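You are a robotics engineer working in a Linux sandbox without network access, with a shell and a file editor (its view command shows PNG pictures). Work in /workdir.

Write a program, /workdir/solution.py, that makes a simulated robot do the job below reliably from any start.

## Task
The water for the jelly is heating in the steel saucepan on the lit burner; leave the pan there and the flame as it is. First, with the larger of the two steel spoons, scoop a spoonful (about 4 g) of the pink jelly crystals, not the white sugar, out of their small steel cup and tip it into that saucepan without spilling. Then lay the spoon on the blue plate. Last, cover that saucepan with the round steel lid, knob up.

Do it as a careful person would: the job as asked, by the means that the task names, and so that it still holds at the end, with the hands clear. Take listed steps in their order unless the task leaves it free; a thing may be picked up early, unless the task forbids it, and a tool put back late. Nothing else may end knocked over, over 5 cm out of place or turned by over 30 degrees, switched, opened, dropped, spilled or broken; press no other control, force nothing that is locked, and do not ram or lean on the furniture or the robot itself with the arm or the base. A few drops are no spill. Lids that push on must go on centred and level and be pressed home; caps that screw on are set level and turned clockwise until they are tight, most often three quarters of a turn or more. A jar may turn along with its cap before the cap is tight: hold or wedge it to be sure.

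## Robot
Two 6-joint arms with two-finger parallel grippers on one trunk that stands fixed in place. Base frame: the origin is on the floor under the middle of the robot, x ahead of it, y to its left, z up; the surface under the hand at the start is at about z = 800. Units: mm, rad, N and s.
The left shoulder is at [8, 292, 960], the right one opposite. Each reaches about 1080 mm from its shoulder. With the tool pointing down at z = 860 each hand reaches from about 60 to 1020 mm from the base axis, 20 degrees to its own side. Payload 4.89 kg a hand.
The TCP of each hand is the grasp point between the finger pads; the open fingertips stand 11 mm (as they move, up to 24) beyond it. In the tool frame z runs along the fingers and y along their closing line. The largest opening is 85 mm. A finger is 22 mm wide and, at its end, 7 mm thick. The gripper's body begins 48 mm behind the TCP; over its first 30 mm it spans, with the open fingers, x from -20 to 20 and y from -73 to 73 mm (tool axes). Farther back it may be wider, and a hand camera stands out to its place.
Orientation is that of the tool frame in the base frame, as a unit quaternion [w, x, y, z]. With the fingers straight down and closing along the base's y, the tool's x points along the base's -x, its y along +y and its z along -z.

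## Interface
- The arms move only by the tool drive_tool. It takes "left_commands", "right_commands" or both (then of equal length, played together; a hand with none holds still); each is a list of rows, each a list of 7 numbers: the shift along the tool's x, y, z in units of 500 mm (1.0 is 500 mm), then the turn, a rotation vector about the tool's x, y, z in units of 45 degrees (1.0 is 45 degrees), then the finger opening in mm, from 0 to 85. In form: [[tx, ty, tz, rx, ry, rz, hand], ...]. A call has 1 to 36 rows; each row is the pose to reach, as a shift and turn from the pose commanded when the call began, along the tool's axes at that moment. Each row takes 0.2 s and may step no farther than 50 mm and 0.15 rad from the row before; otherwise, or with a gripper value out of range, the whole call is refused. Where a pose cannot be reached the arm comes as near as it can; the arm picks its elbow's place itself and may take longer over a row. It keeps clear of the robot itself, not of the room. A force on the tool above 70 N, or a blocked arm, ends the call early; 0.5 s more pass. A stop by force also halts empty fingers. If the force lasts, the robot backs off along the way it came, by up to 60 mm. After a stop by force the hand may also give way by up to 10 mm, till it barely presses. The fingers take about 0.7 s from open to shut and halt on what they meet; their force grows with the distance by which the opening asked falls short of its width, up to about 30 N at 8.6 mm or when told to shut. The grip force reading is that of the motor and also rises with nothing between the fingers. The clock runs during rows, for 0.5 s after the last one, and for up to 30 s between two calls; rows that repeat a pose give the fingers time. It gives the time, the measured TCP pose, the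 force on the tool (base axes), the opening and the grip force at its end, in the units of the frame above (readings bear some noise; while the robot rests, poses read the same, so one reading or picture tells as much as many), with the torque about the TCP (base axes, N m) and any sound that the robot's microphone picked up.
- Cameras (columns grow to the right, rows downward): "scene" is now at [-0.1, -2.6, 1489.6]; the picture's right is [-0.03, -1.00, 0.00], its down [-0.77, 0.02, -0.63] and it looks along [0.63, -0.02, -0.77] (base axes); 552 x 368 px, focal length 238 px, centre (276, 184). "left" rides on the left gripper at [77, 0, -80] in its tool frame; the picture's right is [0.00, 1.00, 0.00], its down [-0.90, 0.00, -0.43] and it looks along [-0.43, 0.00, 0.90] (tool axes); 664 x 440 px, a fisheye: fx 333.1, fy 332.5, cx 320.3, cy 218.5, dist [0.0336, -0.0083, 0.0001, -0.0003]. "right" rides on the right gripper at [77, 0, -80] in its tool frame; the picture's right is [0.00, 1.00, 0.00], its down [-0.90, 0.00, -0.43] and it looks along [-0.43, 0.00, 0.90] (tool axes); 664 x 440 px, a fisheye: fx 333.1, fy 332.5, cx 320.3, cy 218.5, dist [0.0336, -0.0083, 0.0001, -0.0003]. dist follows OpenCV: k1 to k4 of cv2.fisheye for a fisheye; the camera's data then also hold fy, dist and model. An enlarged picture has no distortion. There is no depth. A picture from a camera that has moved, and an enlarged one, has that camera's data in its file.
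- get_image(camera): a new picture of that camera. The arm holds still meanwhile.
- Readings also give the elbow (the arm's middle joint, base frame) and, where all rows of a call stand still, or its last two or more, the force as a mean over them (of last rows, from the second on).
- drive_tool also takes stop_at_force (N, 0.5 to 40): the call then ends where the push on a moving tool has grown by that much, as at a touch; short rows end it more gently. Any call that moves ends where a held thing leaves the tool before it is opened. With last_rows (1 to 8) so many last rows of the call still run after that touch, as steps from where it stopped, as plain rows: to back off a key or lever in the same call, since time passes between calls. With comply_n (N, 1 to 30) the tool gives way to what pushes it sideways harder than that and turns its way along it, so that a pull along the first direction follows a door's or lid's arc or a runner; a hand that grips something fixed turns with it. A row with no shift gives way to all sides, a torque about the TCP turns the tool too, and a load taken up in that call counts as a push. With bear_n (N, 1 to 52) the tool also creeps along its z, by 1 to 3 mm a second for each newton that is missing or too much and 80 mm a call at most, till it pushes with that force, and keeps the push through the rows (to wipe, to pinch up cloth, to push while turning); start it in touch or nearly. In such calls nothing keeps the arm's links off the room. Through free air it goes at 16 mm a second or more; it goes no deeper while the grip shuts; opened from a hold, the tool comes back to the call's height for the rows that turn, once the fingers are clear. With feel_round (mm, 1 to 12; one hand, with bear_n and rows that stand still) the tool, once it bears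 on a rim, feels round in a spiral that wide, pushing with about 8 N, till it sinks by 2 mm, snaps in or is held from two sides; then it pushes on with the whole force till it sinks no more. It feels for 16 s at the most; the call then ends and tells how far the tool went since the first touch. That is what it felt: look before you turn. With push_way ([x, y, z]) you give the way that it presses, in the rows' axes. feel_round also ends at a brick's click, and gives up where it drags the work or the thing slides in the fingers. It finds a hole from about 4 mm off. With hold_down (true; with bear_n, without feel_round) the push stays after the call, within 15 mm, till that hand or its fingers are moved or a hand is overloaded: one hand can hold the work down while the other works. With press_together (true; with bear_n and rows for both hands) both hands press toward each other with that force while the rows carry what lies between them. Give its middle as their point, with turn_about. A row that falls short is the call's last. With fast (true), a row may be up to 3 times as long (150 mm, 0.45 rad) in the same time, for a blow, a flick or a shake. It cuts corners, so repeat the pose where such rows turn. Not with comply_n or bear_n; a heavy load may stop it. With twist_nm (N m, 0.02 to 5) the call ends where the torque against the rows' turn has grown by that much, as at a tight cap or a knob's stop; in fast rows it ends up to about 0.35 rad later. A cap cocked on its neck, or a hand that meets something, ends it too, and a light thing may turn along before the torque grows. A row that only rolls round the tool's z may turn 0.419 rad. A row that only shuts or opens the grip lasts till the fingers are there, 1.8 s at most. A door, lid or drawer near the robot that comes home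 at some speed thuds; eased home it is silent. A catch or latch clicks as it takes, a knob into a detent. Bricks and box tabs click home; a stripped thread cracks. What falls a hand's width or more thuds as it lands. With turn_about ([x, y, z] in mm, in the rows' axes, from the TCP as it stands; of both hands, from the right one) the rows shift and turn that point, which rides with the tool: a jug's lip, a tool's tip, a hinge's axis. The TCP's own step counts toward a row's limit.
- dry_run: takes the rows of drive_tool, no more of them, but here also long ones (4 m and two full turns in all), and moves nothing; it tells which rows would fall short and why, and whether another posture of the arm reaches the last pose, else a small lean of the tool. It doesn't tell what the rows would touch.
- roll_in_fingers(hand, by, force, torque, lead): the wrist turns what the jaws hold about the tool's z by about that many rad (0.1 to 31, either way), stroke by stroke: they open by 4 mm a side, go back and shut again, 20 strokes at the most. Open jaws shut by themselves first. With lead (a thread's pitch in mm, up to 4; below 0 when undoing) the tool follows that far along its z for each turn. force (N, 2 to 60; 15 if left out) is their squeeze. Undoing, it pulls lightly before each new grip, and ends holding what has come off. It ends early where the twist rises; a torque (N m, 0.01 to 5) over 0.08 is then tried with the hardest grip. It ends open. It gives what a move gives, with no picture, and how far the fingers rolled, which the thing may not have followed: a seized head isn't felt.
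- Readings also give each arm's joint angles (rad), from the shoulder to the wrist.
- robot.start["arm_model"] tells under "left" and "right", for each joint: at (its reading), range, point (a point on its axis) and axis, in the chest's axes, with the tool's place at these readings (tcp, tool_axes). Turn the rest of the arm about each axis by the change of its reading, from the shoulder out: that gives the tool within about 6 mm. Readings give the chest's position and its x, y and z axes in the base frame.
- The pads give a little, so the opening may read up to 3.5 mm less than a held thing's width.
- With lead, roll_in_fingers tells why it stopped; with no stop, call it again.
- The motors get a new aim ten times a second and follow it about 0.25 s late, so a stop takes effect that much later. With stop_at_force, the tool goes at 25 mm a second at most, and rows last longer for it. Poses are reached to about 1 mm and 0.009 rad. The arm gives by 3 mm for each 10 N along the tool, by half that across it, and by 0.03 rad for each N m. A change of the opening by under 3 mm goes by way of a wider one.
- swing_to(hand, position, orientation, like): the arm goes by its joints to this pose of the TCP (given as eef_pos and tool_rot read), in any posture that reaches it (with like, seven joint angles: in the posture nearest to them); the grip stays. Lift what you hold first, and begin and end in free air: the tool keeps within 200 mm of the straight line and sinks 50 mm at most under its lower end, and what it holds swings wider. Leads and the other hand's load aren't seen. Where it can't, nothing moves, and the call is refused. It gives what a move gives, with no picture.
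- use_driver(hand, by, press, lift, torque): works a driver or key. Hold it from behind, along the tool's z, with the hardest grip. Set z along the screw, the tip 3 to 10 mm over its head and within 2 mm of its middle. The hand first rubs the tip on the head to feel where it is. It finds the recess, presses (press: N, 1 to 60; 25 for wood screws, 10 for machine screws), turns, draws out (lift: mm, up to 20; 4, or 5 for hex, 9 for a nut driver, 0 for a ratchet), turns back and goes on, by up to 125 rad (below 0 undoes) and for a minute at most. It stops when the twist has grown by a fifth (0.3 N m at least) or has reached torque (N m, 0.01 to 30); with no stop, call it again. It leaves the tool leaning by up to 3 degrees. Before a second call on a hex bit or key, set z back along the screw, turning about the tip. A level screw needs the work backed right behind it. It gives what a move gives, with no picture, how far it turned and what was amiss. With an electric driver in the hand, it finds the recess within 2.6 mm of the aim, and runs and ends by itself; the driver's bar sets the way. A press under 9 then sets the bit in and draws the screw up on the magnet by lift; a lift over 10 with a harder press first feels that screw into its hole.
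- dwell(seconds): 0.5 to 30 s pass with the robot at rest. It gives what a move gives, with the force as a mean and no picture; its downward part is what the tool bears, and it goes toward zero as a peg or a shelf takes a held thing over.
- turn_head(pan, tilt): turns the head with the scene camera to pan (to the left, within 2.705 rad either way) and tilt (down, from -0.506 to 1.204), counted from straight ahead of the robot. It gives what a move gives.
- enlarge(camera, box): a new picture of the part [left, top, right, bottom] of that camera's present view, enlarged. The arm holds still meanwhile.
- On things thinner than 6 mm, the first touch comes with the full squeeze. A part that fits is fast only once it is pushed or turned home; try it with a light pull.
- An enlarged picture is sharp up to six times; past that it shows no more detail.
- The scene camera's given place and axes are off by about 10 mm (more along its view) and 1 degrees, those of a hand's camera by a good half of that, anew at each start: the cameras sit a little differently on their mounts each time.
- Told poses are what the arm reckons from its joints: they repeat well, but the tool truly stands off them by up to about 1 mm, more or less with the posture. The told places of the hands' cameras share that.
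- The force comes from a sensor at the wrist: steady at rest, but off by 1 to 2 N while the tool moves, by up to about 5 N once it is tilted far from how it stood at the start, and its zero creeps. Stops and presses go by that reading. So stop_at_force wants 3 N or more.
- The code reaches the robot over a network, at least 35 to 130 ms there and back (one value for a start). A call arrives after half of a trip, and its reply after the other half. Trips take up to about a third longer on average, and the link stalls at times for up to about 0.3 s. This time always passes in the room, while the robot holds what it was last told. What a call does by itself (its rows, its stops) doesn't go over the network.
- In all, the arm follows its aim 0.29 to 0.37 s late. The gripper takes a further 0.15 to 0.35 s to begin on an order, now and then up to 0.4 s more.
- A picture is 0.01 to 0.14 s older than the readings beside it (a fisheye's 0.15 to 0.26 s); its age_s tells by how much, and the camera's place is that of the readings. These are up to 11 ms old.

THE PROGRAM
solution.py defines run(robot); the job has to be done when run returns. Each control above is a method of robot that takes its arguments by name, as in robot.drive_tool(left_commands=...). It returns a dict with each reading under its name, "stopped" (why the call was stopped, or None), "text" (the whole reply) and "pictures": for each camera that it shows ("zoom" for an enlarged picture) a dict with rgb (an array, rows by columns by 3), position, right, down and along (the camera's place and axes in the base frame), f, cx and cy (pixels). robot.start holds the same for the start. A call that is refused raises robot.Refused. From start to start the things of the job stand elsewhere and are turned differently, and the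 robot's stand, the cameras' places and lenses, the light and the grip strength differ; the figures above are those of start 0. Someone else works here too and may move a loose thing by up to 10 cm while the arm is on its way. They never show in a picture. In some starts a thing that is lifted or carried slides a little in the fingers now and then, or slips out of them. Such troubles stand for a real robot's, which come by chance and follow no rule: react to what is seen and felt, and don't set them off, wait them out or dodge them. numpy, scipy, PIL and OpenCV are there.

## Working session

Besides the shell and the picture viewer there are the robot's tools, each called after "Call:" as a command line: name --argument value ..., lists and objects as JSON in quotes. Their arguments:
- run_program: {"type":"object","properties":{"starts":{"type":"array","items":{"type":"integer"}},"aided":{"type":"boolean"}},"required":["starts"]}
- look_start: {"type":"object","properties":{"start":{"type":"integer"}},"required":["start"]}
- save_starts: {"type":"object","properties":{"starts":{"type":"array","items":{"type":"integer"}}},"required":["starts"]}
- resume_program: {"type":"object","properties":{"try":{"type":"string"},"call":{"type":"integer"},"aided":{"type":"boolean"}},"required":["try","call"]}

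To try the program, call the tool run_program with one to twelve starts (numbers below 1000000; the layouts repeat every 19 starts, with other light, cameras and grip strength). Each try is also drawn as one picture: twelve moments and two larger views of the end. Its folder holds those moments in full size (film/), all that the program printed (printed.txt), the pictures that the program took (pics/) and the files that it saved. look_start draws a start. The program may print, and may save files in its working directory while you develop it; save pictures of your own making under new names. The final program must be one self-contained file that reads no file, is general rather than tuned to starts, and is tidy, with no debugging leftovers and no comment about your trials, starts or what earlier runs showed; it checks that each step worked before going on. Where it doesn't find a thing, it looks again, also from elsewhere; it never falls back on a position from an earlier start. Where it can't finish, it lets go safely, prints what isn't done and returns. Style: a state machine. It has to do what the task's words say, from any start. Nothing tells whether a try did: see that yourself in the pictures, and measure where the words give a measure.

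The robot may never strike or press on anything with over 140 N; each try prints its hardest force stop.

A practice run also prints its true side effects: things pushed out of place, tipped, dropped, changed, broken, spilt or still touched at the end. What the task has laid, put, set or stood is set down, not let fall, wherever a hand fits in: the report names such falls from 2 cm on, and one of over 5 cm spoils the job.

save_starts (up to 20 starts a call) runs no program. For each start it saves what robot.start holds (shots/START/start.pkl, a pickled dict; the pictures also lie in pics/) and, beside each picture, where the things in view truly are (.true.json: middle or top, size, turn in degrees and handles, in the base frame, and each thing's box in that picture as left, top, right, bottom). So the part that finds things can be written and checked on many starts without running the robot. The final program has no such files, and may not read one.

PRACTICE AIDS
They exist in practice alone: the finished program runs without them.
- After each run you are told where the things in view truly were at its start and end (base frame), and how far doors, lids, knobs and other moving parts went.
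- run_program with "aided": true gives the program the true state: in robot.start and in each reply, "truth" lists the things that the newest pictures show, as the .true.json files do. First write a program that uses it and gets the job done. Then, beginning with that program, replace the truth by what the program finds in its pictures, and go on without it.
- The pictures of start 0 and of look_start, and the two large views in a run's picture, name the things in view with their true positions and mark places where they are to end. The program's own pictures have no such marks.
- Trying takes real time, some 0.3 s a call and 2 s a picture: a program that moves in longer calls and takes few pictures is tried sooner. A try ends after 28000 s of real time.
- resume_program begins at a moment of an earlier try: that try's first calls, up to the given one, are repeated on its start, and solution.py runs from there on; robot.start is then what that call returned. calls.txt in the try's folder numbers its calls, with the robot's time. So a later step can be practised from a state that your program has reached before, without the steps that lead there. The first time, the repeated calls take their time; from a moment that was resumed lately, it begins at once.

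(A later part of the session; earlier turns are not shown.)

View /workdir/dev/m.png

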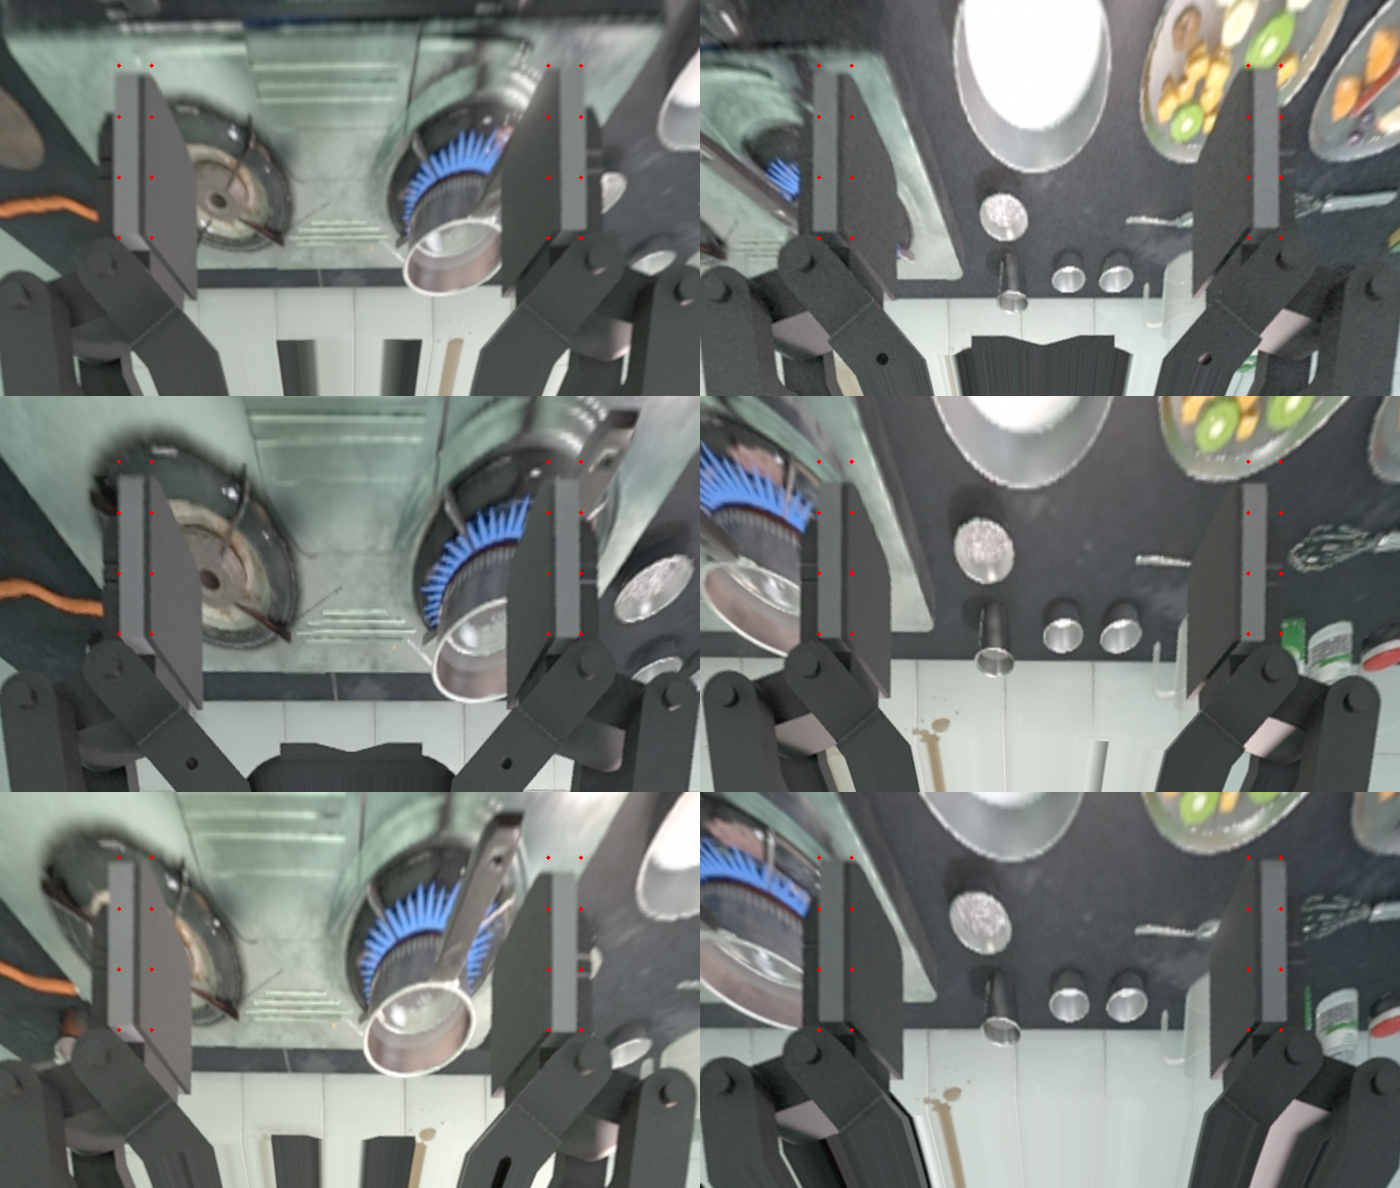

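```bash
cd /workdir && ls src dev runs | head -100 && wc -l src/*.py && cat src/a_core.py
```

```text
dev:
base.py
build.sh
corr.pkl
count.py
e1.py
e2.py
e2run.py
e3run.py
e4run.py
m.png
mkset.py
mont.py
sc0.png
sc1.png
sc2.png
set.pkl
sol_v1.py
summ.py
t_cal.py
t_est.py
t_find.py
t_fing.py
t_hand.py
t_hand2.py
t_lean.py
t_lidh.py
t_lidv.py
t_pan.py
t_plan.py
t_roll.py
t_six.py
u2.py
util.py
v_loads.py
x_collect.py
x_load.py
x_log.py

runs:
002_start0
003_start0
004_start0
005_start0
006_start0
007_start0
007_start1
007_start11
007_start14
007_start17
007_start2
007_start3
007_start6
007_start8
007_start9
008_start0
009_start19
009_start2
010_start21
010_start22
010_start23
010_start26
011_start20
011_start21
011_start22
011_start25
011_start26
011_start28
011_start30
011_start32

src:
a_core.py
b_camera.py
c_rims.py
d_find.py
e_load.py
f_job.py
  372 src/a_core.py
   81 src/b_camera.py
   73 src/c_rims.py
  208 src/d_find.py
    7 src/e_load.py
  510 src/f_job.py
 1251 total
"""Scoop jelly crystals into the saucepan, lay the spoon on the plate, put the lid on.

The right hand works the spoon and the left hand the lid.  All places come from the
hand cameras, which are calibrated on the way.  Units: mm, rad, g.  Poses are 4 x 4
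matrices in the base frame.
"""
import math

import cv2
import numpy as np
from scipy.optimize import least_squares
from scipy.spatial.transform import Rotation

X, Y, Z = np.eye(3)
rad = math.radians

COUNTER = 800.0
CUP_RADIUS, CUP_HEIGHT = 42.4, 41.5
PLATE_RADIUS, PLATE_HEIGHT = 100.6, 19.5
LID_RADIUS, LID_EDGE, LID_HEIGHT = 78.1, 4.7, 33.0
PAN_RADIUS, PAN_RIM = 72.0, 991.5


class Trouble(Exception):
    """A step did not work out; the state machine decides how to go on."""


# ---------------------------------------------------------------- geometry

def unit(v):
    v = np.asarray(v, float)
    return v / np.linalg.norm(v, axis=-1, keepdims=True)


def wrap(angle):
    return (angle + math.pi) % (2 * math.pi) - math.pi


def heading(yaw):
    return np.array([math.cos(yaw), math.sin(yaw), 0.0])


def shift(v):
    pose = np.eye(4)
    pose[:3, 3] = v
    return pose


def turn(v):
    pose = np.eye(4)
    pose[:3, :3] = Rotation.from_rotvec(v).as_matrix()
    return pose


def frame(place, yaw=0.0, pitch=0.0, roll=0.0):
    """A frame at `place` whose x heads along `yaw` and dips by `pitch`."""
    return shift(place) @ turn(yaw * Z) @ turn(pitch * Y) @ turn(roll * X)


def inv(pose):
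    return np.linalg.inv(pose)


def moved(pose, points):
    return np.asarray(points, float) @ pose[:3, :3].T + pose[:3, 3]


def rotvec(pose):
    return Rotation.from_matrix(pose[..., :3, :3]).as_rotvec()


def gap(a, b):
    """Distance and angle between two poses."""
    return np.linalg.norm(a[:3, 3] - b[:3, 3]), np.linalg.norm(rotvec(inv(a) @ b))


def straight(poses, step=35.0, angle=0.12):
    """Straight moves through `poses`, cut into short steps; the first pose is kept."""
    path = [poses[0]]
    for a, b in zip(poses, poses[1:]):
        way, spin = b[:3, 3] - a[:3, 3], rotvec(inv(a) @ b)
        n = max(1, math.ceil(np.linalg.norm(way) / step), math.ceil(np.linalg.norm(spin) / angle))
        path += [shift(way * k / n) @ a @ turn(spin * k / n) for k in range(1, n + 1)]


def leaning_tool(lean):
    """Tool axes for a grasp from above and behind, the camera over the thing's +x side."""
    return turn(-lean * Y) @ turn(math.pi * X)


# ---------------------------------------------------------------- arm model

class Kinematics:
    """One arm in its elbow-up posture.  The left arm is the right one's mirror image."""

    def __init__(self, start, side):
        model = start["arm_model"][side]
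        point, tcp = np.array(model["point"]), np.array(model["tcp"])
        self.mirror = np.diag([1.0, -1.0 if side == "left" else 1.0, 1.0, 1.0])
        self.base = (point[0] + start["chest position"]) @ self.mirror[:3, :3]
        across = np.array(model["axis"][1])
        self.upper = np.linalg.norm(np.cross(point[3] - point[1], across))
        self.fore = np.linalg.norm(np.cross(point[4] - point[3], across))
        self.offset = abs((point[5] - point[0]) @ across)
        self.link = abs((point[6] - point[5]) @ model["axis"][5])
        self.hand = abs((tcp - point[5]) @ model["axis"][6])
        self.limits = np.delete(np.array(model["range"]), 2, axis=0)

    def joints(self, poses):
        """Joint angles for each pose; NaN where it is out of reach."""
        poses = self.mirror @ np.reshape(poses, (-1, 4, 4)) @ self.mirror
        x, z = poses[:, :3, 0], poses[:, :3, 2]
        wrist = poses[:, :3, 3] - self.hand * z - self.base
        with np.errstate(invalid="ignore", divide="ignore"):
            pan = (np.arctan2(wrist[:, 1], wrist[:, 0])
                   - np.arcsin(self.offset / np.hypot(wrist[:, 0], wrist[:, 1])))
            out = np.stack([np.cos(pan), np.sin(pan), 0 * pan], axis=1)
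            across = np.cross(Z, out)
            link = unit(np.cross(z, across))
            end = wrist - self.link * link
            a, b = (end * out).sum(1), end[:, 2]
            elbow = np.arccos((a * a + b * b - self.upper ** 2 - self.fore ** 2)
                              / (2 * self.upper * self.fore))
            lift = np.arctan2(a, b) - np.arctan2(self.fore * np.sin(elbow),
                                                 self.upper + self.fore * np.cos(elbow))
            bend = lift + elbow + math.pi / 2 - np.arctan2((link * out).sum(1), link[:, 2])
            middle = self.limits[3].mean()
            swing = np.arccos((z * across).sum(1))
            spin = np.arctan2((np.cross(x, link) * z).sum(1), -(link * x).sum(1))
            return np.stack([pan, lift, elbow, wrap(bend - middle) + middle, swing, spin], axis=1)

    def chain(self, joints):
        """Tool poses, and the elbow, the forearm's end and the two wrist centres."""
        pan, lift, elbow, bend, swing, spin = np.reshape(joints, (-1, 6)).T[:, :, None]
        out = np.cos(pan) * X + np.sin(pan) * Y
        across = np.cross(Z, out)

        def leaning(angle):
            return np.sin(angle) * out + np.cos(angle) * Z

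        knee = self.base + self.upper * leaning(lift)
        end = knee + self.fore * leaning(lift + elbow)
        link = leaning(lift + elbow + math.pi / 2 - bend)
        inner = end + self.offset * across
        wrist = inner + self.link * link
        z = np.cos(swing) * across + np.sin(swing) * np.cross(across, link)
        x = -np.cos(spin) * link - np.sin(spin) * np.cross(z, link)
        poses = np.tile(np.eye(4), (len(z), 1, 1))
        poses[:, :3] = np.stack([x, np.cross(z, x), z, wrist + self.hand * z], axis=2)
        points = np.stack([knee, end, inner, wrist], axis=1) @ self.mirror[:3, :3]
        return self.mirror @ poses @ self.mirror, points

    def slack(self, joints):
        """The least angle left to a joint's stop, a stretched elbow or a straight wrist."""
        if np.isnan(joints).any() or np.abs(np.diff(joints, axis=0)).max(initial=0) > 1.0:
            return -1.0
        return min((joints - self.limits[:, 0]).min(), (self.limits[:, 1] - joints).min(),
                   joints[:, 2].min() - 0.2, np.sin(joints[:, 4]).min() - 0.25)


def hand_spheres(opening):
    """The hand as spheres (x, y, z, radius) in the tool frame; the four pads come first."""
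    half = opening / 2
    pads = [(0, s * (half + 3), z, 12) for s in (-1, 1) for z in (10, -8)]
    links = [(0, s * y, z, r) for s in (-1, 1)
             for y, z, r in ((half + 10, -28, 16), (0.5 * half + 28, -48, 19), (52, -70, 22))]
    body = [(0, 0, -80, 32), (0, 0, -115, 44), (0, 0, -155, 42), (0, 0, -195, 42),
            (0, 0, -255, 52), (83, 0, -103, 25), (55, 0, -120, 13), (-40, 0, -105, 29)]
    return np.array(pads + links + body, float)


def carried(spheres, pose):
    return np.c_[moved(pose, spheres[:, :3]), spheres[:, 3]]


def box_distance(points, low, high):
    excess = np.maximum(np.subtract(low, points), points - high)
    return np.linalg.norm(np.maximum(excess, 0), axis=-1) + np.minimum(excess.max(-1), 0)


def post_distance(points, centre, radius, top):
    side = np.linalg.norm(points[..., :2] - centre[:2], axis=-1) - radius
    up = points[..., 2] - top
    return np.hypot(np.maximum(side, 0), np.maximum(up, 0)) + np.minimum(np.maximum(side, up), 0)


def rod_distance(points, a, b):
    t = np.clip(((points - a) * (b - a)).sum(-1) / ((b - a) ** 2).sum(-1), 0, 1)
    return np.linalg.norm(points - a - t[..., None] * (b - a), axis=-1)


class Room:
    """What has been found so far, and the space that the arms must keep out of."""

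    def __init__(self):
        self.cup = self.plate = self.lid = self.pan = None
        self.pan_handle = math.pi

    def distance(self, points, ignore=()):
        far = 1e4
        parts = {"counter": points[..., 2] - COUNTER,
                 "stand": box_distance(points, (-far, -150, 0), (110, 150, 1650))}
        for name, radius, height in (("cup", CUP_RADIUS, CUP_HEIGHT + 1),
                                     ("plate", PLATE_RADIUS, PLATE_HEIGHT + 1)):
            centre = getattr(self, name)
            if centre is not None:
                parts[name] = post_distance(points, centre, radius, centre[2] + height)
        if self.lid is not None:
            parts["lid"] = np.minimum(post_distance(points, self.lid, LID_RADIUS, self.lid[2] + 12),
                                      post_distance(points, self.lid, 16, self.lid[2] + LID_HEIGHT))
        if self.pan is None:
            parts["stove"] = box_distance(points, (600, -far, 0), (far, far, 1040))
        else:
            x, y, rim = self.pan
            along = heading(self.pan_handle)
            parts["pan"] = post_distance(points, self.pan, PAN_RADIUS + 2, rim + 2)
            parts["handle"] = rod_distance(points, self.pan + 88 * along - 8 * Z,
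                                           self.pan + 202 * along + 24 * Z) - 17
            parts["stove"] = np.minimum.reduce([
                box_distance(points, (x - 172, y - 540, 0), (far, y + 165, COUNTER + 92)),
                box_distance(points, (x - 120, y - 470, 0), (far, y + 115, COUNTER + 115)),
                *(box_distance(points, (x - 205, y + knob - 24, COUNTER + 32),
                               (far, y + knob + 24, COUNTER + 80)) for knob in (3, -352))])
            parts["clutter"] = np.minimum.reduce([
                post_distance(points, self.pan + (-121, 315, 0), 92, COUNTER + 60),
                box_distance(points, (x - 215, y + 400, 0), (far, far, COUNTER + 45)),
                box_distance(points, (x - 40, y + 160, 0), (far, far, COUNTER + 130)),
                box_distance(points, (x + 40, y + 400, 0), (far, far, COUNTER + 260)),
                x + 185 - points[..., 0]])
        return np.minimum.reduce([d for name, d in parts.items() if name not in ignore])


class Arm:
    """One arm: its readings, checked paths and moves."""

    def __init__(self, robot, side, room):
        self.robot, self.side, self.room = robot, side, room
        self.model = Kinematics(robot.start, side)
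        self.opening = 85.0
        self.let_go()
        self.read(robot.start)

    def hold(self, pose, spheres):
        """Note that the hand holds a thing of that shape at `pose` in the tool frame."""
        self.held, self.load = pose, carried(spheres, pose)

    def let_go(self):
        self.held, self.load = None, np.zeros((0, 4))

    def holding(self, pose, point=(0, 0, 0)):
        """The tool pose that puts that point of the held thing at `pose`."""
        return pose @ shift(np.negative(point)) @ inv(self.held)

    def read(self, reply):
        w, x, y, z = reply[self.side + "_tool_rot"]
        self.pose = shift(reply[self.side + "_eef_pos"])
        self.pose[:3, :3] = Rotation.from_quat([x, y, z, w]).as_matrix()
        self.width = reply[self.side + "_gripper_width"]
        self.force = np.array(reply[self.side + "_contact_force"])

    def clearance(self, path, touch=(), opening=None, load=None, slack=0.02):
        """The least gap to the room along `path`; the pads and the load may `touch` things."""
        path = np.reshape(path, (-1, 4, 4))
        joints = self.model.joints(path)
        if self.model.slack(joints) < slack:
            return -math.inf
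        knee, end, inner, wrist = np.moveaxis(self.model.chain(joints)[1], 1, 0)
        links = np.stack([knee, (2 * knee + end) / 3, (knee + 2 * end) / 3, end,
                          (end + inner) / 2, inner, (inner + wrist) / 2], axis=1)
        radii = np.array([75, 55, 50, 60, 50, 62, 45])
        hand = hand_spheres(self.opening if opening is None else opening)
        spheres = np.vstack([self.load if load is None else load, hand])
        centres = np.einsum("nij,kj->nki", path[:, :3, :3], spheres[:, :3]) + path[:, None, :3, 3]
        tips = len(spheres) - len(hand) + 4
        return min((self.room.distance(links) - radii).min(),
                   (self.room.distance(centres[:, :tips], touch) - spheres[:tips, 3]).min(),
                   (self.room.distance(centres[:, tips:]) - spheres[tips:, 3]).min(),
                   (rod_distance(centres, knee[:, None], end[:, None]) - spheres[:, 3] - 45).min())

    def merit(self, poses, touch, opening=None, load=None, least=6):
        """How well the straight moves through `poses` suit the arm; 0 if they don't."""
        path = straight(poses, 25, 0.2)
        room = self.clearance(path, touch, opening, load, slack=0.06)
        if room < least:
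            return 0.0
        return min(room, 25) / 25 + min(self.model.slack(self.model.joints(path)), 0.3) / 0.3

    def follow(self, path, opening=None, **options):
        """Drive through `path`, which begins at the present pose.  Returns why it stopped."""
        if opening is not None:
            self.opening = opening
        todo = list(path[1:])
        while todo:
            base, rows = inv(self.pose), []
            while todo and len(rows) < 36:
                step = base @ todo[0]
                if rows and np.linalg.norm(rotvec(step)) > 2.8:
                    break
                rows.append([*(step[:3, 3] / 500).tolist(), *(rotvec(step) / rad(45)).tolist(),
                             float(self.opening)])
                aim = todo.pop(0)
            reply = self.robot.drive_tool(**{self.side + "_commands": rows}, **options)
            self.read(reply)
            if "left the tool" in (reply["stopped"] or ""):
                self.let_go()
                raise Trouble(f"{self.side} arm: what it held has slipped out")
            if reply["stopped"]:
                return reply["stopped"]
            distance, angle = gap(self.pose, aim)
            if distance > 6 or angle > 0.05:
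                return "the arm fell short"
        return None

    def move(self, *poses, step=35.0, angle=0.12, opening=None):
        """Straight moves that must not be stopped."""
        self.run(straight([self.pose, *poses], step, angle), opening)

    def run(self, path, opening=None):
        stopped = self.follow(path, opening)
        if stopped:
            raise Trouble(f"{self.side} arm: {stopped}")

    def feel(self, pose, force, step=4.0):
        """A slow straight move that ends at a touch.  Tells whether it did."""
        return self.follow(straight([self.pose, pose], step, 0.05), stop_at_force=force) is not None

    def grip(self, opening):
        self.opening = opening
        self.read(self.robot.drive_tool(**{self.side + "_commands": [[0.0] * 6 + [opening]] * 2}))

    def by_joints(self, a, b):
        """The path from pose a to pose b on which every joint turns evenly."""
        ends = self.model.joints([a, b])
        if np.isnan(ends).any():
            return None
        fine = self.model.chain(np.linspace(ends[0], ends[1], 400))[0]
        effort = np.maximum(np.linalg.norm(np.diff(fine[:, :3, 3], axis=0), axis=1) / 40,
                            np.linalg.norm(rotvec(inv(fine[:-1]) @ fine[1:]), axis=1) / 0.125)
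        effort = np.r_[0, np.cumsum(effort)]
        marks = np.linspace(0, effort[-1], max(2, math.ceil(effort[-1]) + 1))
        return fine[np.minimum(np.searchsorted(effort, marks), len(fine) - 1)]

    def route(self, goal):
        """A clear path to `goal`, over the top of things if need be; None if there is none."""
        start = self.pose
        needed = min(25, self.clearance(start, slack=-0.05) - 1, self.clearance(goal) - 1)
        if self.clearance(goal) < 0:
            return None
        for height in (0, 920, 980, 1050, 1120, 1200):
            for back in (0, 120):
                a, b = (shift((max(0, height - p[2, 3]) * Z - back * X * (p[0, 3] > 600))) @ p
                        for p in (start, goal))
                middle = self.by_joints(a, b)
                if middle is None:
                    continue
                rise = straight([start, a])[:-1] if gap(start, a)[0] > 1 else np.zeros((0, 4, 4))
                sink = straight([b, goal])[1:] if gap(goal, b)[0] > 1 else np.zeros((0, 4, 4))
                path = np.concatenate([rise, middle, sink])
                if self.clearance(path, slack=-0.05) >= needed:
                    return path
        return None

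    def travel(self, *goals, opening=None):
        """Go to the first of `goals` to which there is a clear way."""
        if opening is not None:
            self.opening = opening
        for goal in goals:
            path = self.route(goal)
            if path is not None:
                return self.run(path)
        raise Trouble(f"{self.side} arm: no clear way")
```

```bash
cd /workdir && cat src/b_camera.py src/c_rims.py src/e_load.py
```

```text
# ---------------------------------------------------------------- cameras

class Picture:
    """A picture with its camera's pose (x right, y down, z along the view)."""

    def __init__(self, data, correction):
        self.data = data
        self.rgb = np.asarray(data["rgb"], np.float32)
        self.told = shift(data["position"])
        self.told[:3, :3] = unit([data["right"], data["down"], data["along"]]).T
        self.pose = self.told @ correction

    def lightness(self):
        return np.log(self.rgb.mean(-1) + 12)

    def blueness(self):
        red, green, blue = np.moveaxis(self.rgb, -1, 0)
        return 2 * (blue - np.maximum(red, green)) / (blue + 30)

    def pixels(self, points):
        """Where base-frame points show, as (column, row)."""
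        data = self.data
        x, y, z = np.moveaxis(moved(inv(self.pose), points), -1, 0)
        if data.get("model") == "fisheye":
            off_axis = np.hypot(x, y) + 1e-9
            t = np.arctan2(off_axis, z)
            scale = t * np.polyval([*data["dist"][::-1], 1], t * t) / off_axis
        else:
            scale = 1 / np.maximum(z, 1e-3)
        return np.stack([data["cx"] + data["f"] * scale * x,
                         data["cy"] + data.get("fy", data["f"]) * scale * y], axis=-1)

    def sample(self, points, image=None):
        """The image at a grid of points, and where the grid lies within the picture."""
        uv = (self.pixels(points) - 0.5).astype(np.float32)
        inside = ((uv >= 0) & (uv <= np.array(self.rgb.shape[1::-1]) - 1)).all(-1)
        return cv2.remap(self.rgb if image is None else image, uv[..., 0], uv[..., 1],
                         cv2.INTER_LINEAR, borderMode=cv2.BORDER_REPLICATE), inside

    def rays(self, points):
        """The directions to base-frame points in the camera's own axes."""
        return unit(moved(inv(self.pose), points))

    def grain(self, point):
        """The size of a pixel at that point, in mm."""
        return np.linalg.norm(point - self.pose[:3, 3]) / self.data["f"]


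class Camera:
    """A hand's camera, with the correction of its mount."""

    def __init__(self, robot, arm):
        self.robot, self.arm = robot, arm
        self.correction, self.calibrated = np.eye(4), False
        self.lens = robot.start["pictures"][arm.side]
        self.mount = inv(arm.pose) @ Picture(self.lens, self.correction).told

    def take(self):
        reply = self.robot.get_image(camera=self.arm.side)
        return Picture(reply["pictures"][self.arm.side], self.correction)

    def close_up(self, point, radius):
        """An enlarged picture of the ball with that radius round `point`."""
        view = Picture(self.lens, self.correction)
        view.pose = self.arm.pose @ self.mount @ self.correction
        half = max(56.0, radius / view.grain(point))
        size = np.array(view.rgb.shape[1::-1])
        middle = np.clip(view.pixels(point), 20, size - 20)
        box = [*np.maximum(middle - half, 0), *np.minimum(middle + half, size)]
        reply = self.robot.enlarge(camera=self.arm.side, box=[int(round(v)) for v in box])
        return Picture(reply["pictures"]["zoom"], self.correction)

    def aimed(self, target, distance, yaw, slant=0.0, above=0.0):
        """The tool pose from which the camera sees `target`, `above` the picture's middle.

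        The picture's lower edge points along `yaw`; the view slants that way from plumb.
        """
        eye = frame(target, yaw, -slant) @ shift(distance * Z) @ turn(-above * Y)
        return eye @ turn(math.pi * unit(X + Y)) @ inv(self.mount)


# ---------------------------------------------------------------- round things

def on_plane(eye, rays, height):
    """Where rays, given in the axes of a camera at `eye`, come down to `height`."""
    ways = rays @ eye[:3, :3].T
    return eye[:3, 3] + ways * ((height - eye[2, 3]) / ways[:, 2:])


def peak_places(profiles, allowed):
    """For each row, the place (to a fraction of a sample) and height of its allowed peak."""
    rows = np.arange(len(profiles))
    best = np.clip(np.where(allowed, profiles, -np.inf).argmax(1), 1, profiles.shape[1] - 2)
    before, here, after = (profiles[rows, best + k] for k in (-1, 0, 1))
    nudge = 0.5 * (after - before) / np.maximum(2 * here - before - after, 1e-6)
    return best + np.clip(nudge, -1, 1), here


def trace_rim(picture, image, centre, radius, reach, spread=3.0, line=False):
    """Find a level round edge, lighter within, up to `reach` from where it is expected.

    With `line` it is a light line instead.  Returns rays to points on it and the share of
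    the round on which it shows.
    """
    angles = np.linspace(0, 2 * math.pi, 120, endpoint=False)
    ways = np.stack([np.cos(angles), np.sin(angles), 0 * angles], axis=1)
    centre, grain = np.array(centre, float), picture.grain(centre)
    for reach, spread, step in ((reach, spread, max(reach / 14, 0.7)), (2.0, 1.5, 0.4)):
        pitch = step / 2
        radii = radius + np.arange(-reach * 1.5 - spread - 4, reach * 1.5 + spread + 4, pitch)
        strip, inside = picture.sample(centre + radii[None, :, None] * ways[:, None], image)
        blur = max(0.7 * step, 0.9 * grain, 1.3 * line)
        fall = cv2.GaussianBlur(strip, (0, 1), blur / pitch)
        for _ in range(1 + line):
            fall = np.gradient(fall, pitch, axis=1) * blur
        fall *= -2.5 * inside
        offsets = np.arange(-reach, reach + step / 2, step)
        dx, dy, dr = (v.reshape(-1, 1) for v in np.meshgrid(
            offsets, offsets, np.arange(-spread, spread + step / 2, step)))
        sideways = dx * ways[:, 1] - dy * ways[:, 0]
        curve = (dx * ways[:, 0] + dy * ways[:, 1]
                 + np.sqrt(np.maximum((radius + dr) ** 2 - sideways ** 2, 0)))
        index = np.clip(np.rint((curve - radii[0]) / pitch).astype(int), 0, len(radii) - 1)
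        best = np.tanh(fall / 0.6)[np.arange(len(angles)), index].sum(1).argmax()
        places, strength = peak_places(fall, np.abs(radii - curve[best][:, None]) < 2 * step + 0.2)
        points = centre + (radii[0] + places * pitch)[:, None] * ways
        centre, radius = centre + (dx[best, 0], dy[best, 0], 0), radius + dr[best, 0]
    shows = strength > 0.1
    return picture.rays(points[shows]), shows.mean()


def fit_rim(sights, centre, radius, correction, calibrate=False, height_doubt=0.0):
    """Fit a level circle to (picture, rays) pairs, and with `calibrate` the camera's mount.

    Returns the centre, the mount's correction and the worst picture's median misfit.
    """
    doubt = np.array([50, 50, height_doubt, 4, 4, 7, 0.01, 0.01, 0.01])[:9 if calibrate else 3]

    def unpack(p):
        p = p * doubt
        return centre + p[:3], shift(p[3:6]) @ turn(p[6:]) if calibrate else correction

    def misfits(p):
        middle, mount = unpack(p)
        return [np.linalg.norm(on_plane(picture.told @ mount, rays, middle[2]) - middle, axis=1)
                - radius for picture, rays in sights]

    def residuals(p):
        return np.concatenate([*misfits(p), 0.5 * p])

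    best = least_squares(residuals, np.zeros(len(doubt)), loss="soft_l1", f_scale=0.5).x
    return (*unpack(best), max(np.median(np.abs(m)) for m in misfits(best)))


# ---------------------------------------------------------------- the spoonful

def spoonful(picture, spoon):
    """The grams of crystals in the bowl of the spoon at that pose."""
    return 4.0
```

```bash
cd /workdir && cat src/d_find.py
```

```text
# ---------------------------------------------------------------- outlines

# Along the lying spoon from its middle: place, half width and height of the upper edge.
SPOON_SHAPE = np.array([
    (-94, 1.5, 2.5), (-91, 5.0, 2.2), (-87, 6.1, 1.9), (-75, 6.1, 1.6), (-60, 5.8, 2.8),
    (-40, 5.1, 6.0), (-20, 4.1, 9.5), (0, 3.2, 13.0), (15, 2.6, 15.5), (26, 2.5, 16.5),
    (33, 3.3, 15.7), (36, 7.3, 14.3), (40, 12.0, 13.0), (45, 15.8, 12.2), (50, 18.1, 11.7),
    (56, 19.4, 11.5), (62, 19.7, 11.5), (68, 19.2, 11.5), (74, 17.8, 11.7), (80, 15.5, 11.9),
    (86, 12.3, 12.1), (91, 8.6, 12.4), (94, 5.0, 12.5), (95, 0.0, 12.5)])
KNOB, KNOB_RADIUS = np.array([0, 0, 29.0]), 15.0
PINCH, BOWL, TIP = np.array([(-9, 0, 10.5), (64, 0, 11.5), (95, 0, 12.3)])


def spoon_outline(first):
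    """Points on the spoon's edge from place `first` to the tip, and the edge's way there."""
    length = np.r_[0, np.cumsum(np.linalg.norm(np.diff(SPOON_SHAPE, axis=0), axis=1))]
    marks = np.arange(0.5, length[-1], 2.0)
    side = np.stack([np.interp(marks, length, column) for column in SPOON_SHAPE.T], axis=1)
    side = side[side[:, 0] >= first]
    ways = unit(np.gradient(side, axis=0))
    return np.vstack([side, side * (1, -1, 1)]), np.vstack([ways, ways * (1, -1, 1)])


def lid_outline():
    """The same for what the fingers leave in sight of the lid's rim and of its knob."""
    rim, knob = np.radians(np.r_[-96:97:3]), np.radians(np.r_[-50:51:10, 130:231:10])
    points = [LID_RADIUS * heading(a) + LID_EDGE * Z for a in rim]
    points += [KNOB + KNOB_RADIUS * heading(a) for a in knob]
    return np.array(points), np.array([heading(a + math.pi / 2) for a in np.r_[rim, knob]])


def sharp_edges(picture):
    """Edges as complex numbers: size 1 if sharp, angle twice the gradient's.

    What steel mirrors is blurred, so those edges count for little.
    """
    colours = np.log(picture.rgb + 25)

    def squared_slopes(blur):
        down, right = np.gradient(cv2.GaussianBlur(colours, (0, 0), blur), axis=(0, 1))
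        return ((right + 1j * down) ** 2).mean(-1)

    fine, coarse = squared_slopes(1.0), squared_slopes(3.0)
    excess = np.sqrt(np.abs(fine)) - np.sqrt(np.abs(coarse))
    return fine / (np.abs(fine) + 1e-9) * np.tanh(np.maximum(excess, 0) / 0.02)


def fit_outline(picture, outline, pose_of, ranges):
    """Fit a thing's outline: `pose_of` maps parameters, searched within `ranges`, to a pose.

    Returns the pose and the share of the outline on which an edge shows.
    """
    points, ways = outline
    edges = sharp_edges(picture)
    edges = np.dstack([edges.real, edges.imag]).astype(np.float32)
    best, ranges = np.zeros(len(ranges)), np.array(ranges, float)
    grain = picture.grain(moved(pose_of(best), points.mean(0)))
    for step in (max(1.0, ranges.max() / 14), 0.5, 0.25):
        pose = pose_of(best)
        places = moved(pose, points)
        slopes = np.stack([moved(pose_of(best + e), points) - places for e in np.eye(len(best))])
        trials = np.stack(np.meshgrid(*[np.linspace(-r, r, 2 * math.ceil(r / step) + 1)
                                        for r in ranges]), axis=-1).reshape(-1, len(best))
        along = (picture.pixels(moved(pose, points + ways)) - picture.pixels(places)) @ (1, 1j)
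        across = -(along / np.abs(along)) ** 2
        blur = max(0.6 * step / grain, 0.8)
        soft = cv2.GaussianBlur(edges, (0, 0), blur) * math.hypot(1, blur)
        found = np.concatenate([picture.sample(places + np.tensordot(some, slopes, 1), soft)[0]
                                for some in np.array_split(trials, len(trials) // 5000 + 1)])
        agree = np.minimum(found[..., 0] * across.real + found[..., 1] * across.imag, 1)
        winner = agree.mean(1).argmax()
        best, ranges = best + trials[winner], np.minimum(ranges, 2.9 * step)
    return pose_of(best), (agree[winner] > 0.25).mean()


def fit_lying_spoon(picture, pose, reach, first=-95.0):
    """The spoon, lying within `reach` of `pose`."""
    return fit_outline(picture, spoon_outline(first), lambda p: pose @ frame((p[0], p[1], 0), p[2] / 90),
                       (reach, reach, 0.7 * reach + 2))


def fit_held_spoon(picture, pose):
    """The spoon, which may have slid or turned from `pose` in the fingers."""
    def pose_of(p):
        return pose @ frame(PINCH + p[0] * X, p[2] / 75, p[1] / 75, p[3] / 15) @ shift(-PINCH)

    return fit_outline(picture, spoon_outline(8), pose_of, (18, 20, 5, 3))


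def fit_held_lid(picture, pose):
    """The lid, which may have slid or swung from `pose` in the fingers."""
    def pose_of(p):
        return pose @ frame(KNOB + p[:3], 0, p[3] / 50) @ shift(-KNOB)

    return fit_outline(picture, lid_outline(), pose_of, (10, 1.5, 7, 14))


# ---------------------------------------------------------------- searching the counter

class Overview:
    """A picture laid out as a map of the room; every finder gives (score, where)."""

    CELL = 2.0

    def __init__(self, picture, low, high):
        self.picture = picture
        xs, ys = (np.arange(a, b, self.CELL) for a, b in zip(low, high))
        self.grid = np.stack(np.broadcast_arrays(xs[None, :], ys[:, None], 0.0), axis=-1)
        self.light = picture.lightness()

    def layer(self, image, height):
        shrink = self.CELL / self.picture.grain(self.grid.mean((0, 1)) + height * Z)
        if shrink > 1.5:
            image = cv2.GaussianBlur(image, (0, 0), 0.4 * shrink)
        return self.picture.sample(self.grid + height * Z, image)

    def kernel_axes(self, reach):
        span = np.arange(-math.ceil(reach / self.CELL), math.ceil(reach / self.CELL) + 1)
        return np.meshgrid(span * self.CELL, span * self.CELL)

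    @staticmethod
    def mean_under(layer, weights, total=None):
        weights = (weights / (np.sum(weights) if total is None else total)).astype(np.float32)
        return cv2.filter2D(layer.astype(np.float32), -1, weights, borderType=cv2.BORDER_CONSTANT)

    def disc(self, image, height, radius, hole=-1.0):
        distance = np.hypot(*self.kernel_axes(radius))
        layer, inside = self.layer(image, height)
        return self.mean_under(layer * inside, (distance <= radius) & (distance > hole))

    def ring(self, image, height, radius, line=False):
        """How far round each place an edge, lighter within (or a light line), runs."""
        layer, inside = self.layer(image, height)
        slope_y, slope_x = np.gradient(cv2.GaussianBlur(layer, (0, 0), 0.9))
        x, y = self.kernel_axes(radius + 6)
        angle, band = np.arctan2(y, x), np.exp(-0.5 * ((np.hypot(x, y) - radius) / 1.8) ** 2)
        if line:
            along = np.gradient(slope_x, axis=1), np.gradient(slope_y, axis=0)
            field = 2 * (along[0] - along[1] + 2j * np.gradient(slope_x, axis=0))
            field, angle = field * (along[0] + along[1] < 0), 2 * angle
        else:
            field = slope_x + 1j * slope_y
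        field = -field / (np.abs(field) + 0.05) * inside
        return (self.mean_under(field.real, band * np.cos(angle), band.sum())
                + self.mean_under(field.imag, band * np.sin(angle), band.sum())).clip(0)

    def best(self, scores, height):
        row, column = np.unravel_index(scores.argmax(), scores.shape)
        return float(scores[row, column]), self.grid[row, column] + height * Z

    def at(self, layer, points):
        cells = np.rint((points - self.grid[0, 0])[:, :2] / self.CELL).astype(int)
        return layer[cells[:, 1], cells[:, 0]]

    def clutter(self):
        """Where an edge shows within a finger's width, or nothing shows at all."""
        layer, inside = self.layer(self.light, COUNTER)
        edges = np.hypot(*np.gradient(cv2.GaussianBlur(layer, (0, 0), 1.5))) > 0.06
        return self.mean_under(edges | ~inside, np.hypot(*self.kernel_axes(24)) < 24) > 0.03

    def plate(self):
        blue, height = self.picture.blueness(), COUNTER + PLATE_HEIGHT
        filled = self.disc((blue > 0.4).astype(np.float32), height, PLATE_RADIUS - 12)
        return self.best(self.ring(blue, height, PLATE_RADIUS) * filled, COUNTER)

    def cup(self):
        red, green, blue = np.moveaxis(cv2.GaussianBlur(self.picture.rgb, (0, 0), 1.0), -1, 0)
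        pink = np.clip(((red - green) / (red + 20) - 0.03) / 0.1, 0, 1) * (blue > 0.8 * green)
        filled = self.disc(pink, COUNTER + 28, 24)
        return self.best(self.ring(self.light, COUNTER + CUP_HEIGHT, CUP_RADIUS) * filled, COUNTER)

    def lid(self, base=COUNTER):
        top = base + LID_HEIGHT - 3
        knob = self.disc(self.light, top, 40, 24) - self.disc(self.light, top, 11)
        rim = self.ring(self.light, base + LID_EDGE, LID_RADIUS)
        return self.best(rim * np.clip(0.3 + knob / 0.4, 0, 1), base)

    def pan(self):
        blue = self.picture.blueness()
        bright = self.picture.rgb[..., 2] > 90
        tongues = cv2.morphologyEx(((blue > 0.55) & bright).astype(np.float32), cv2.MORPH_TOPHAT,
                                   np.ones((15, 15), np.uint8))
        flame = self.disc(tongues, PAN_RIM - 82, 95, 40)
        rim = self.ring(self.light, PAN_RIM, PAN_RADIUS, line=True)
        return self.best(rim * np.clip(flame / 0.04, 0, 1), PAN_RIM)

    def spoon(self, base=COUNTER):
        """Every part of the spoon must be lighter than what lies on both sides of it."""
        layer, inside = self.layer(self.light, base + 10)
        x, y = self.kernel_axes(104)
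        found = (0.0, None)
        for yaw in np.radians(np.arange(0, 360, 4.0)):
            along, aside = x * math.cos(yaw) + y * math.sin(yaw), y * math.cos(yaw) - x * math.sin(yaw)
            half = np.interp(along, SPOON_SHAPE[:, 0], SPOON_SHAPE[:, 1])
            contrasts = []
            for first, last in ((-92, -50), (-50, -10), (-10, 28), (40, 92)):
                part = (along > first) & (along <= last)
                core = part & (np.abs(aside) <= np.maximum(half - 1, 2))
                flanks = [part & (s * aside > half + 3) & (s * aside < half + 9) for s in (-1, 1)]
                contrasts.append(np.minimum(*[self.mean_under(
                    layer, core / core.sum() - flank / flank.sum(), 1.0) for flank in flanks]))
            contrasts = np.tanh(np.array(contrasts) / 0.8)
            score, place = self.best((contrasts.min(0) + contrasts.mean(0)) / 2 * inside, base)
            if score > found[0]:
                found = (score, frame(place, yaw))
        return found
```

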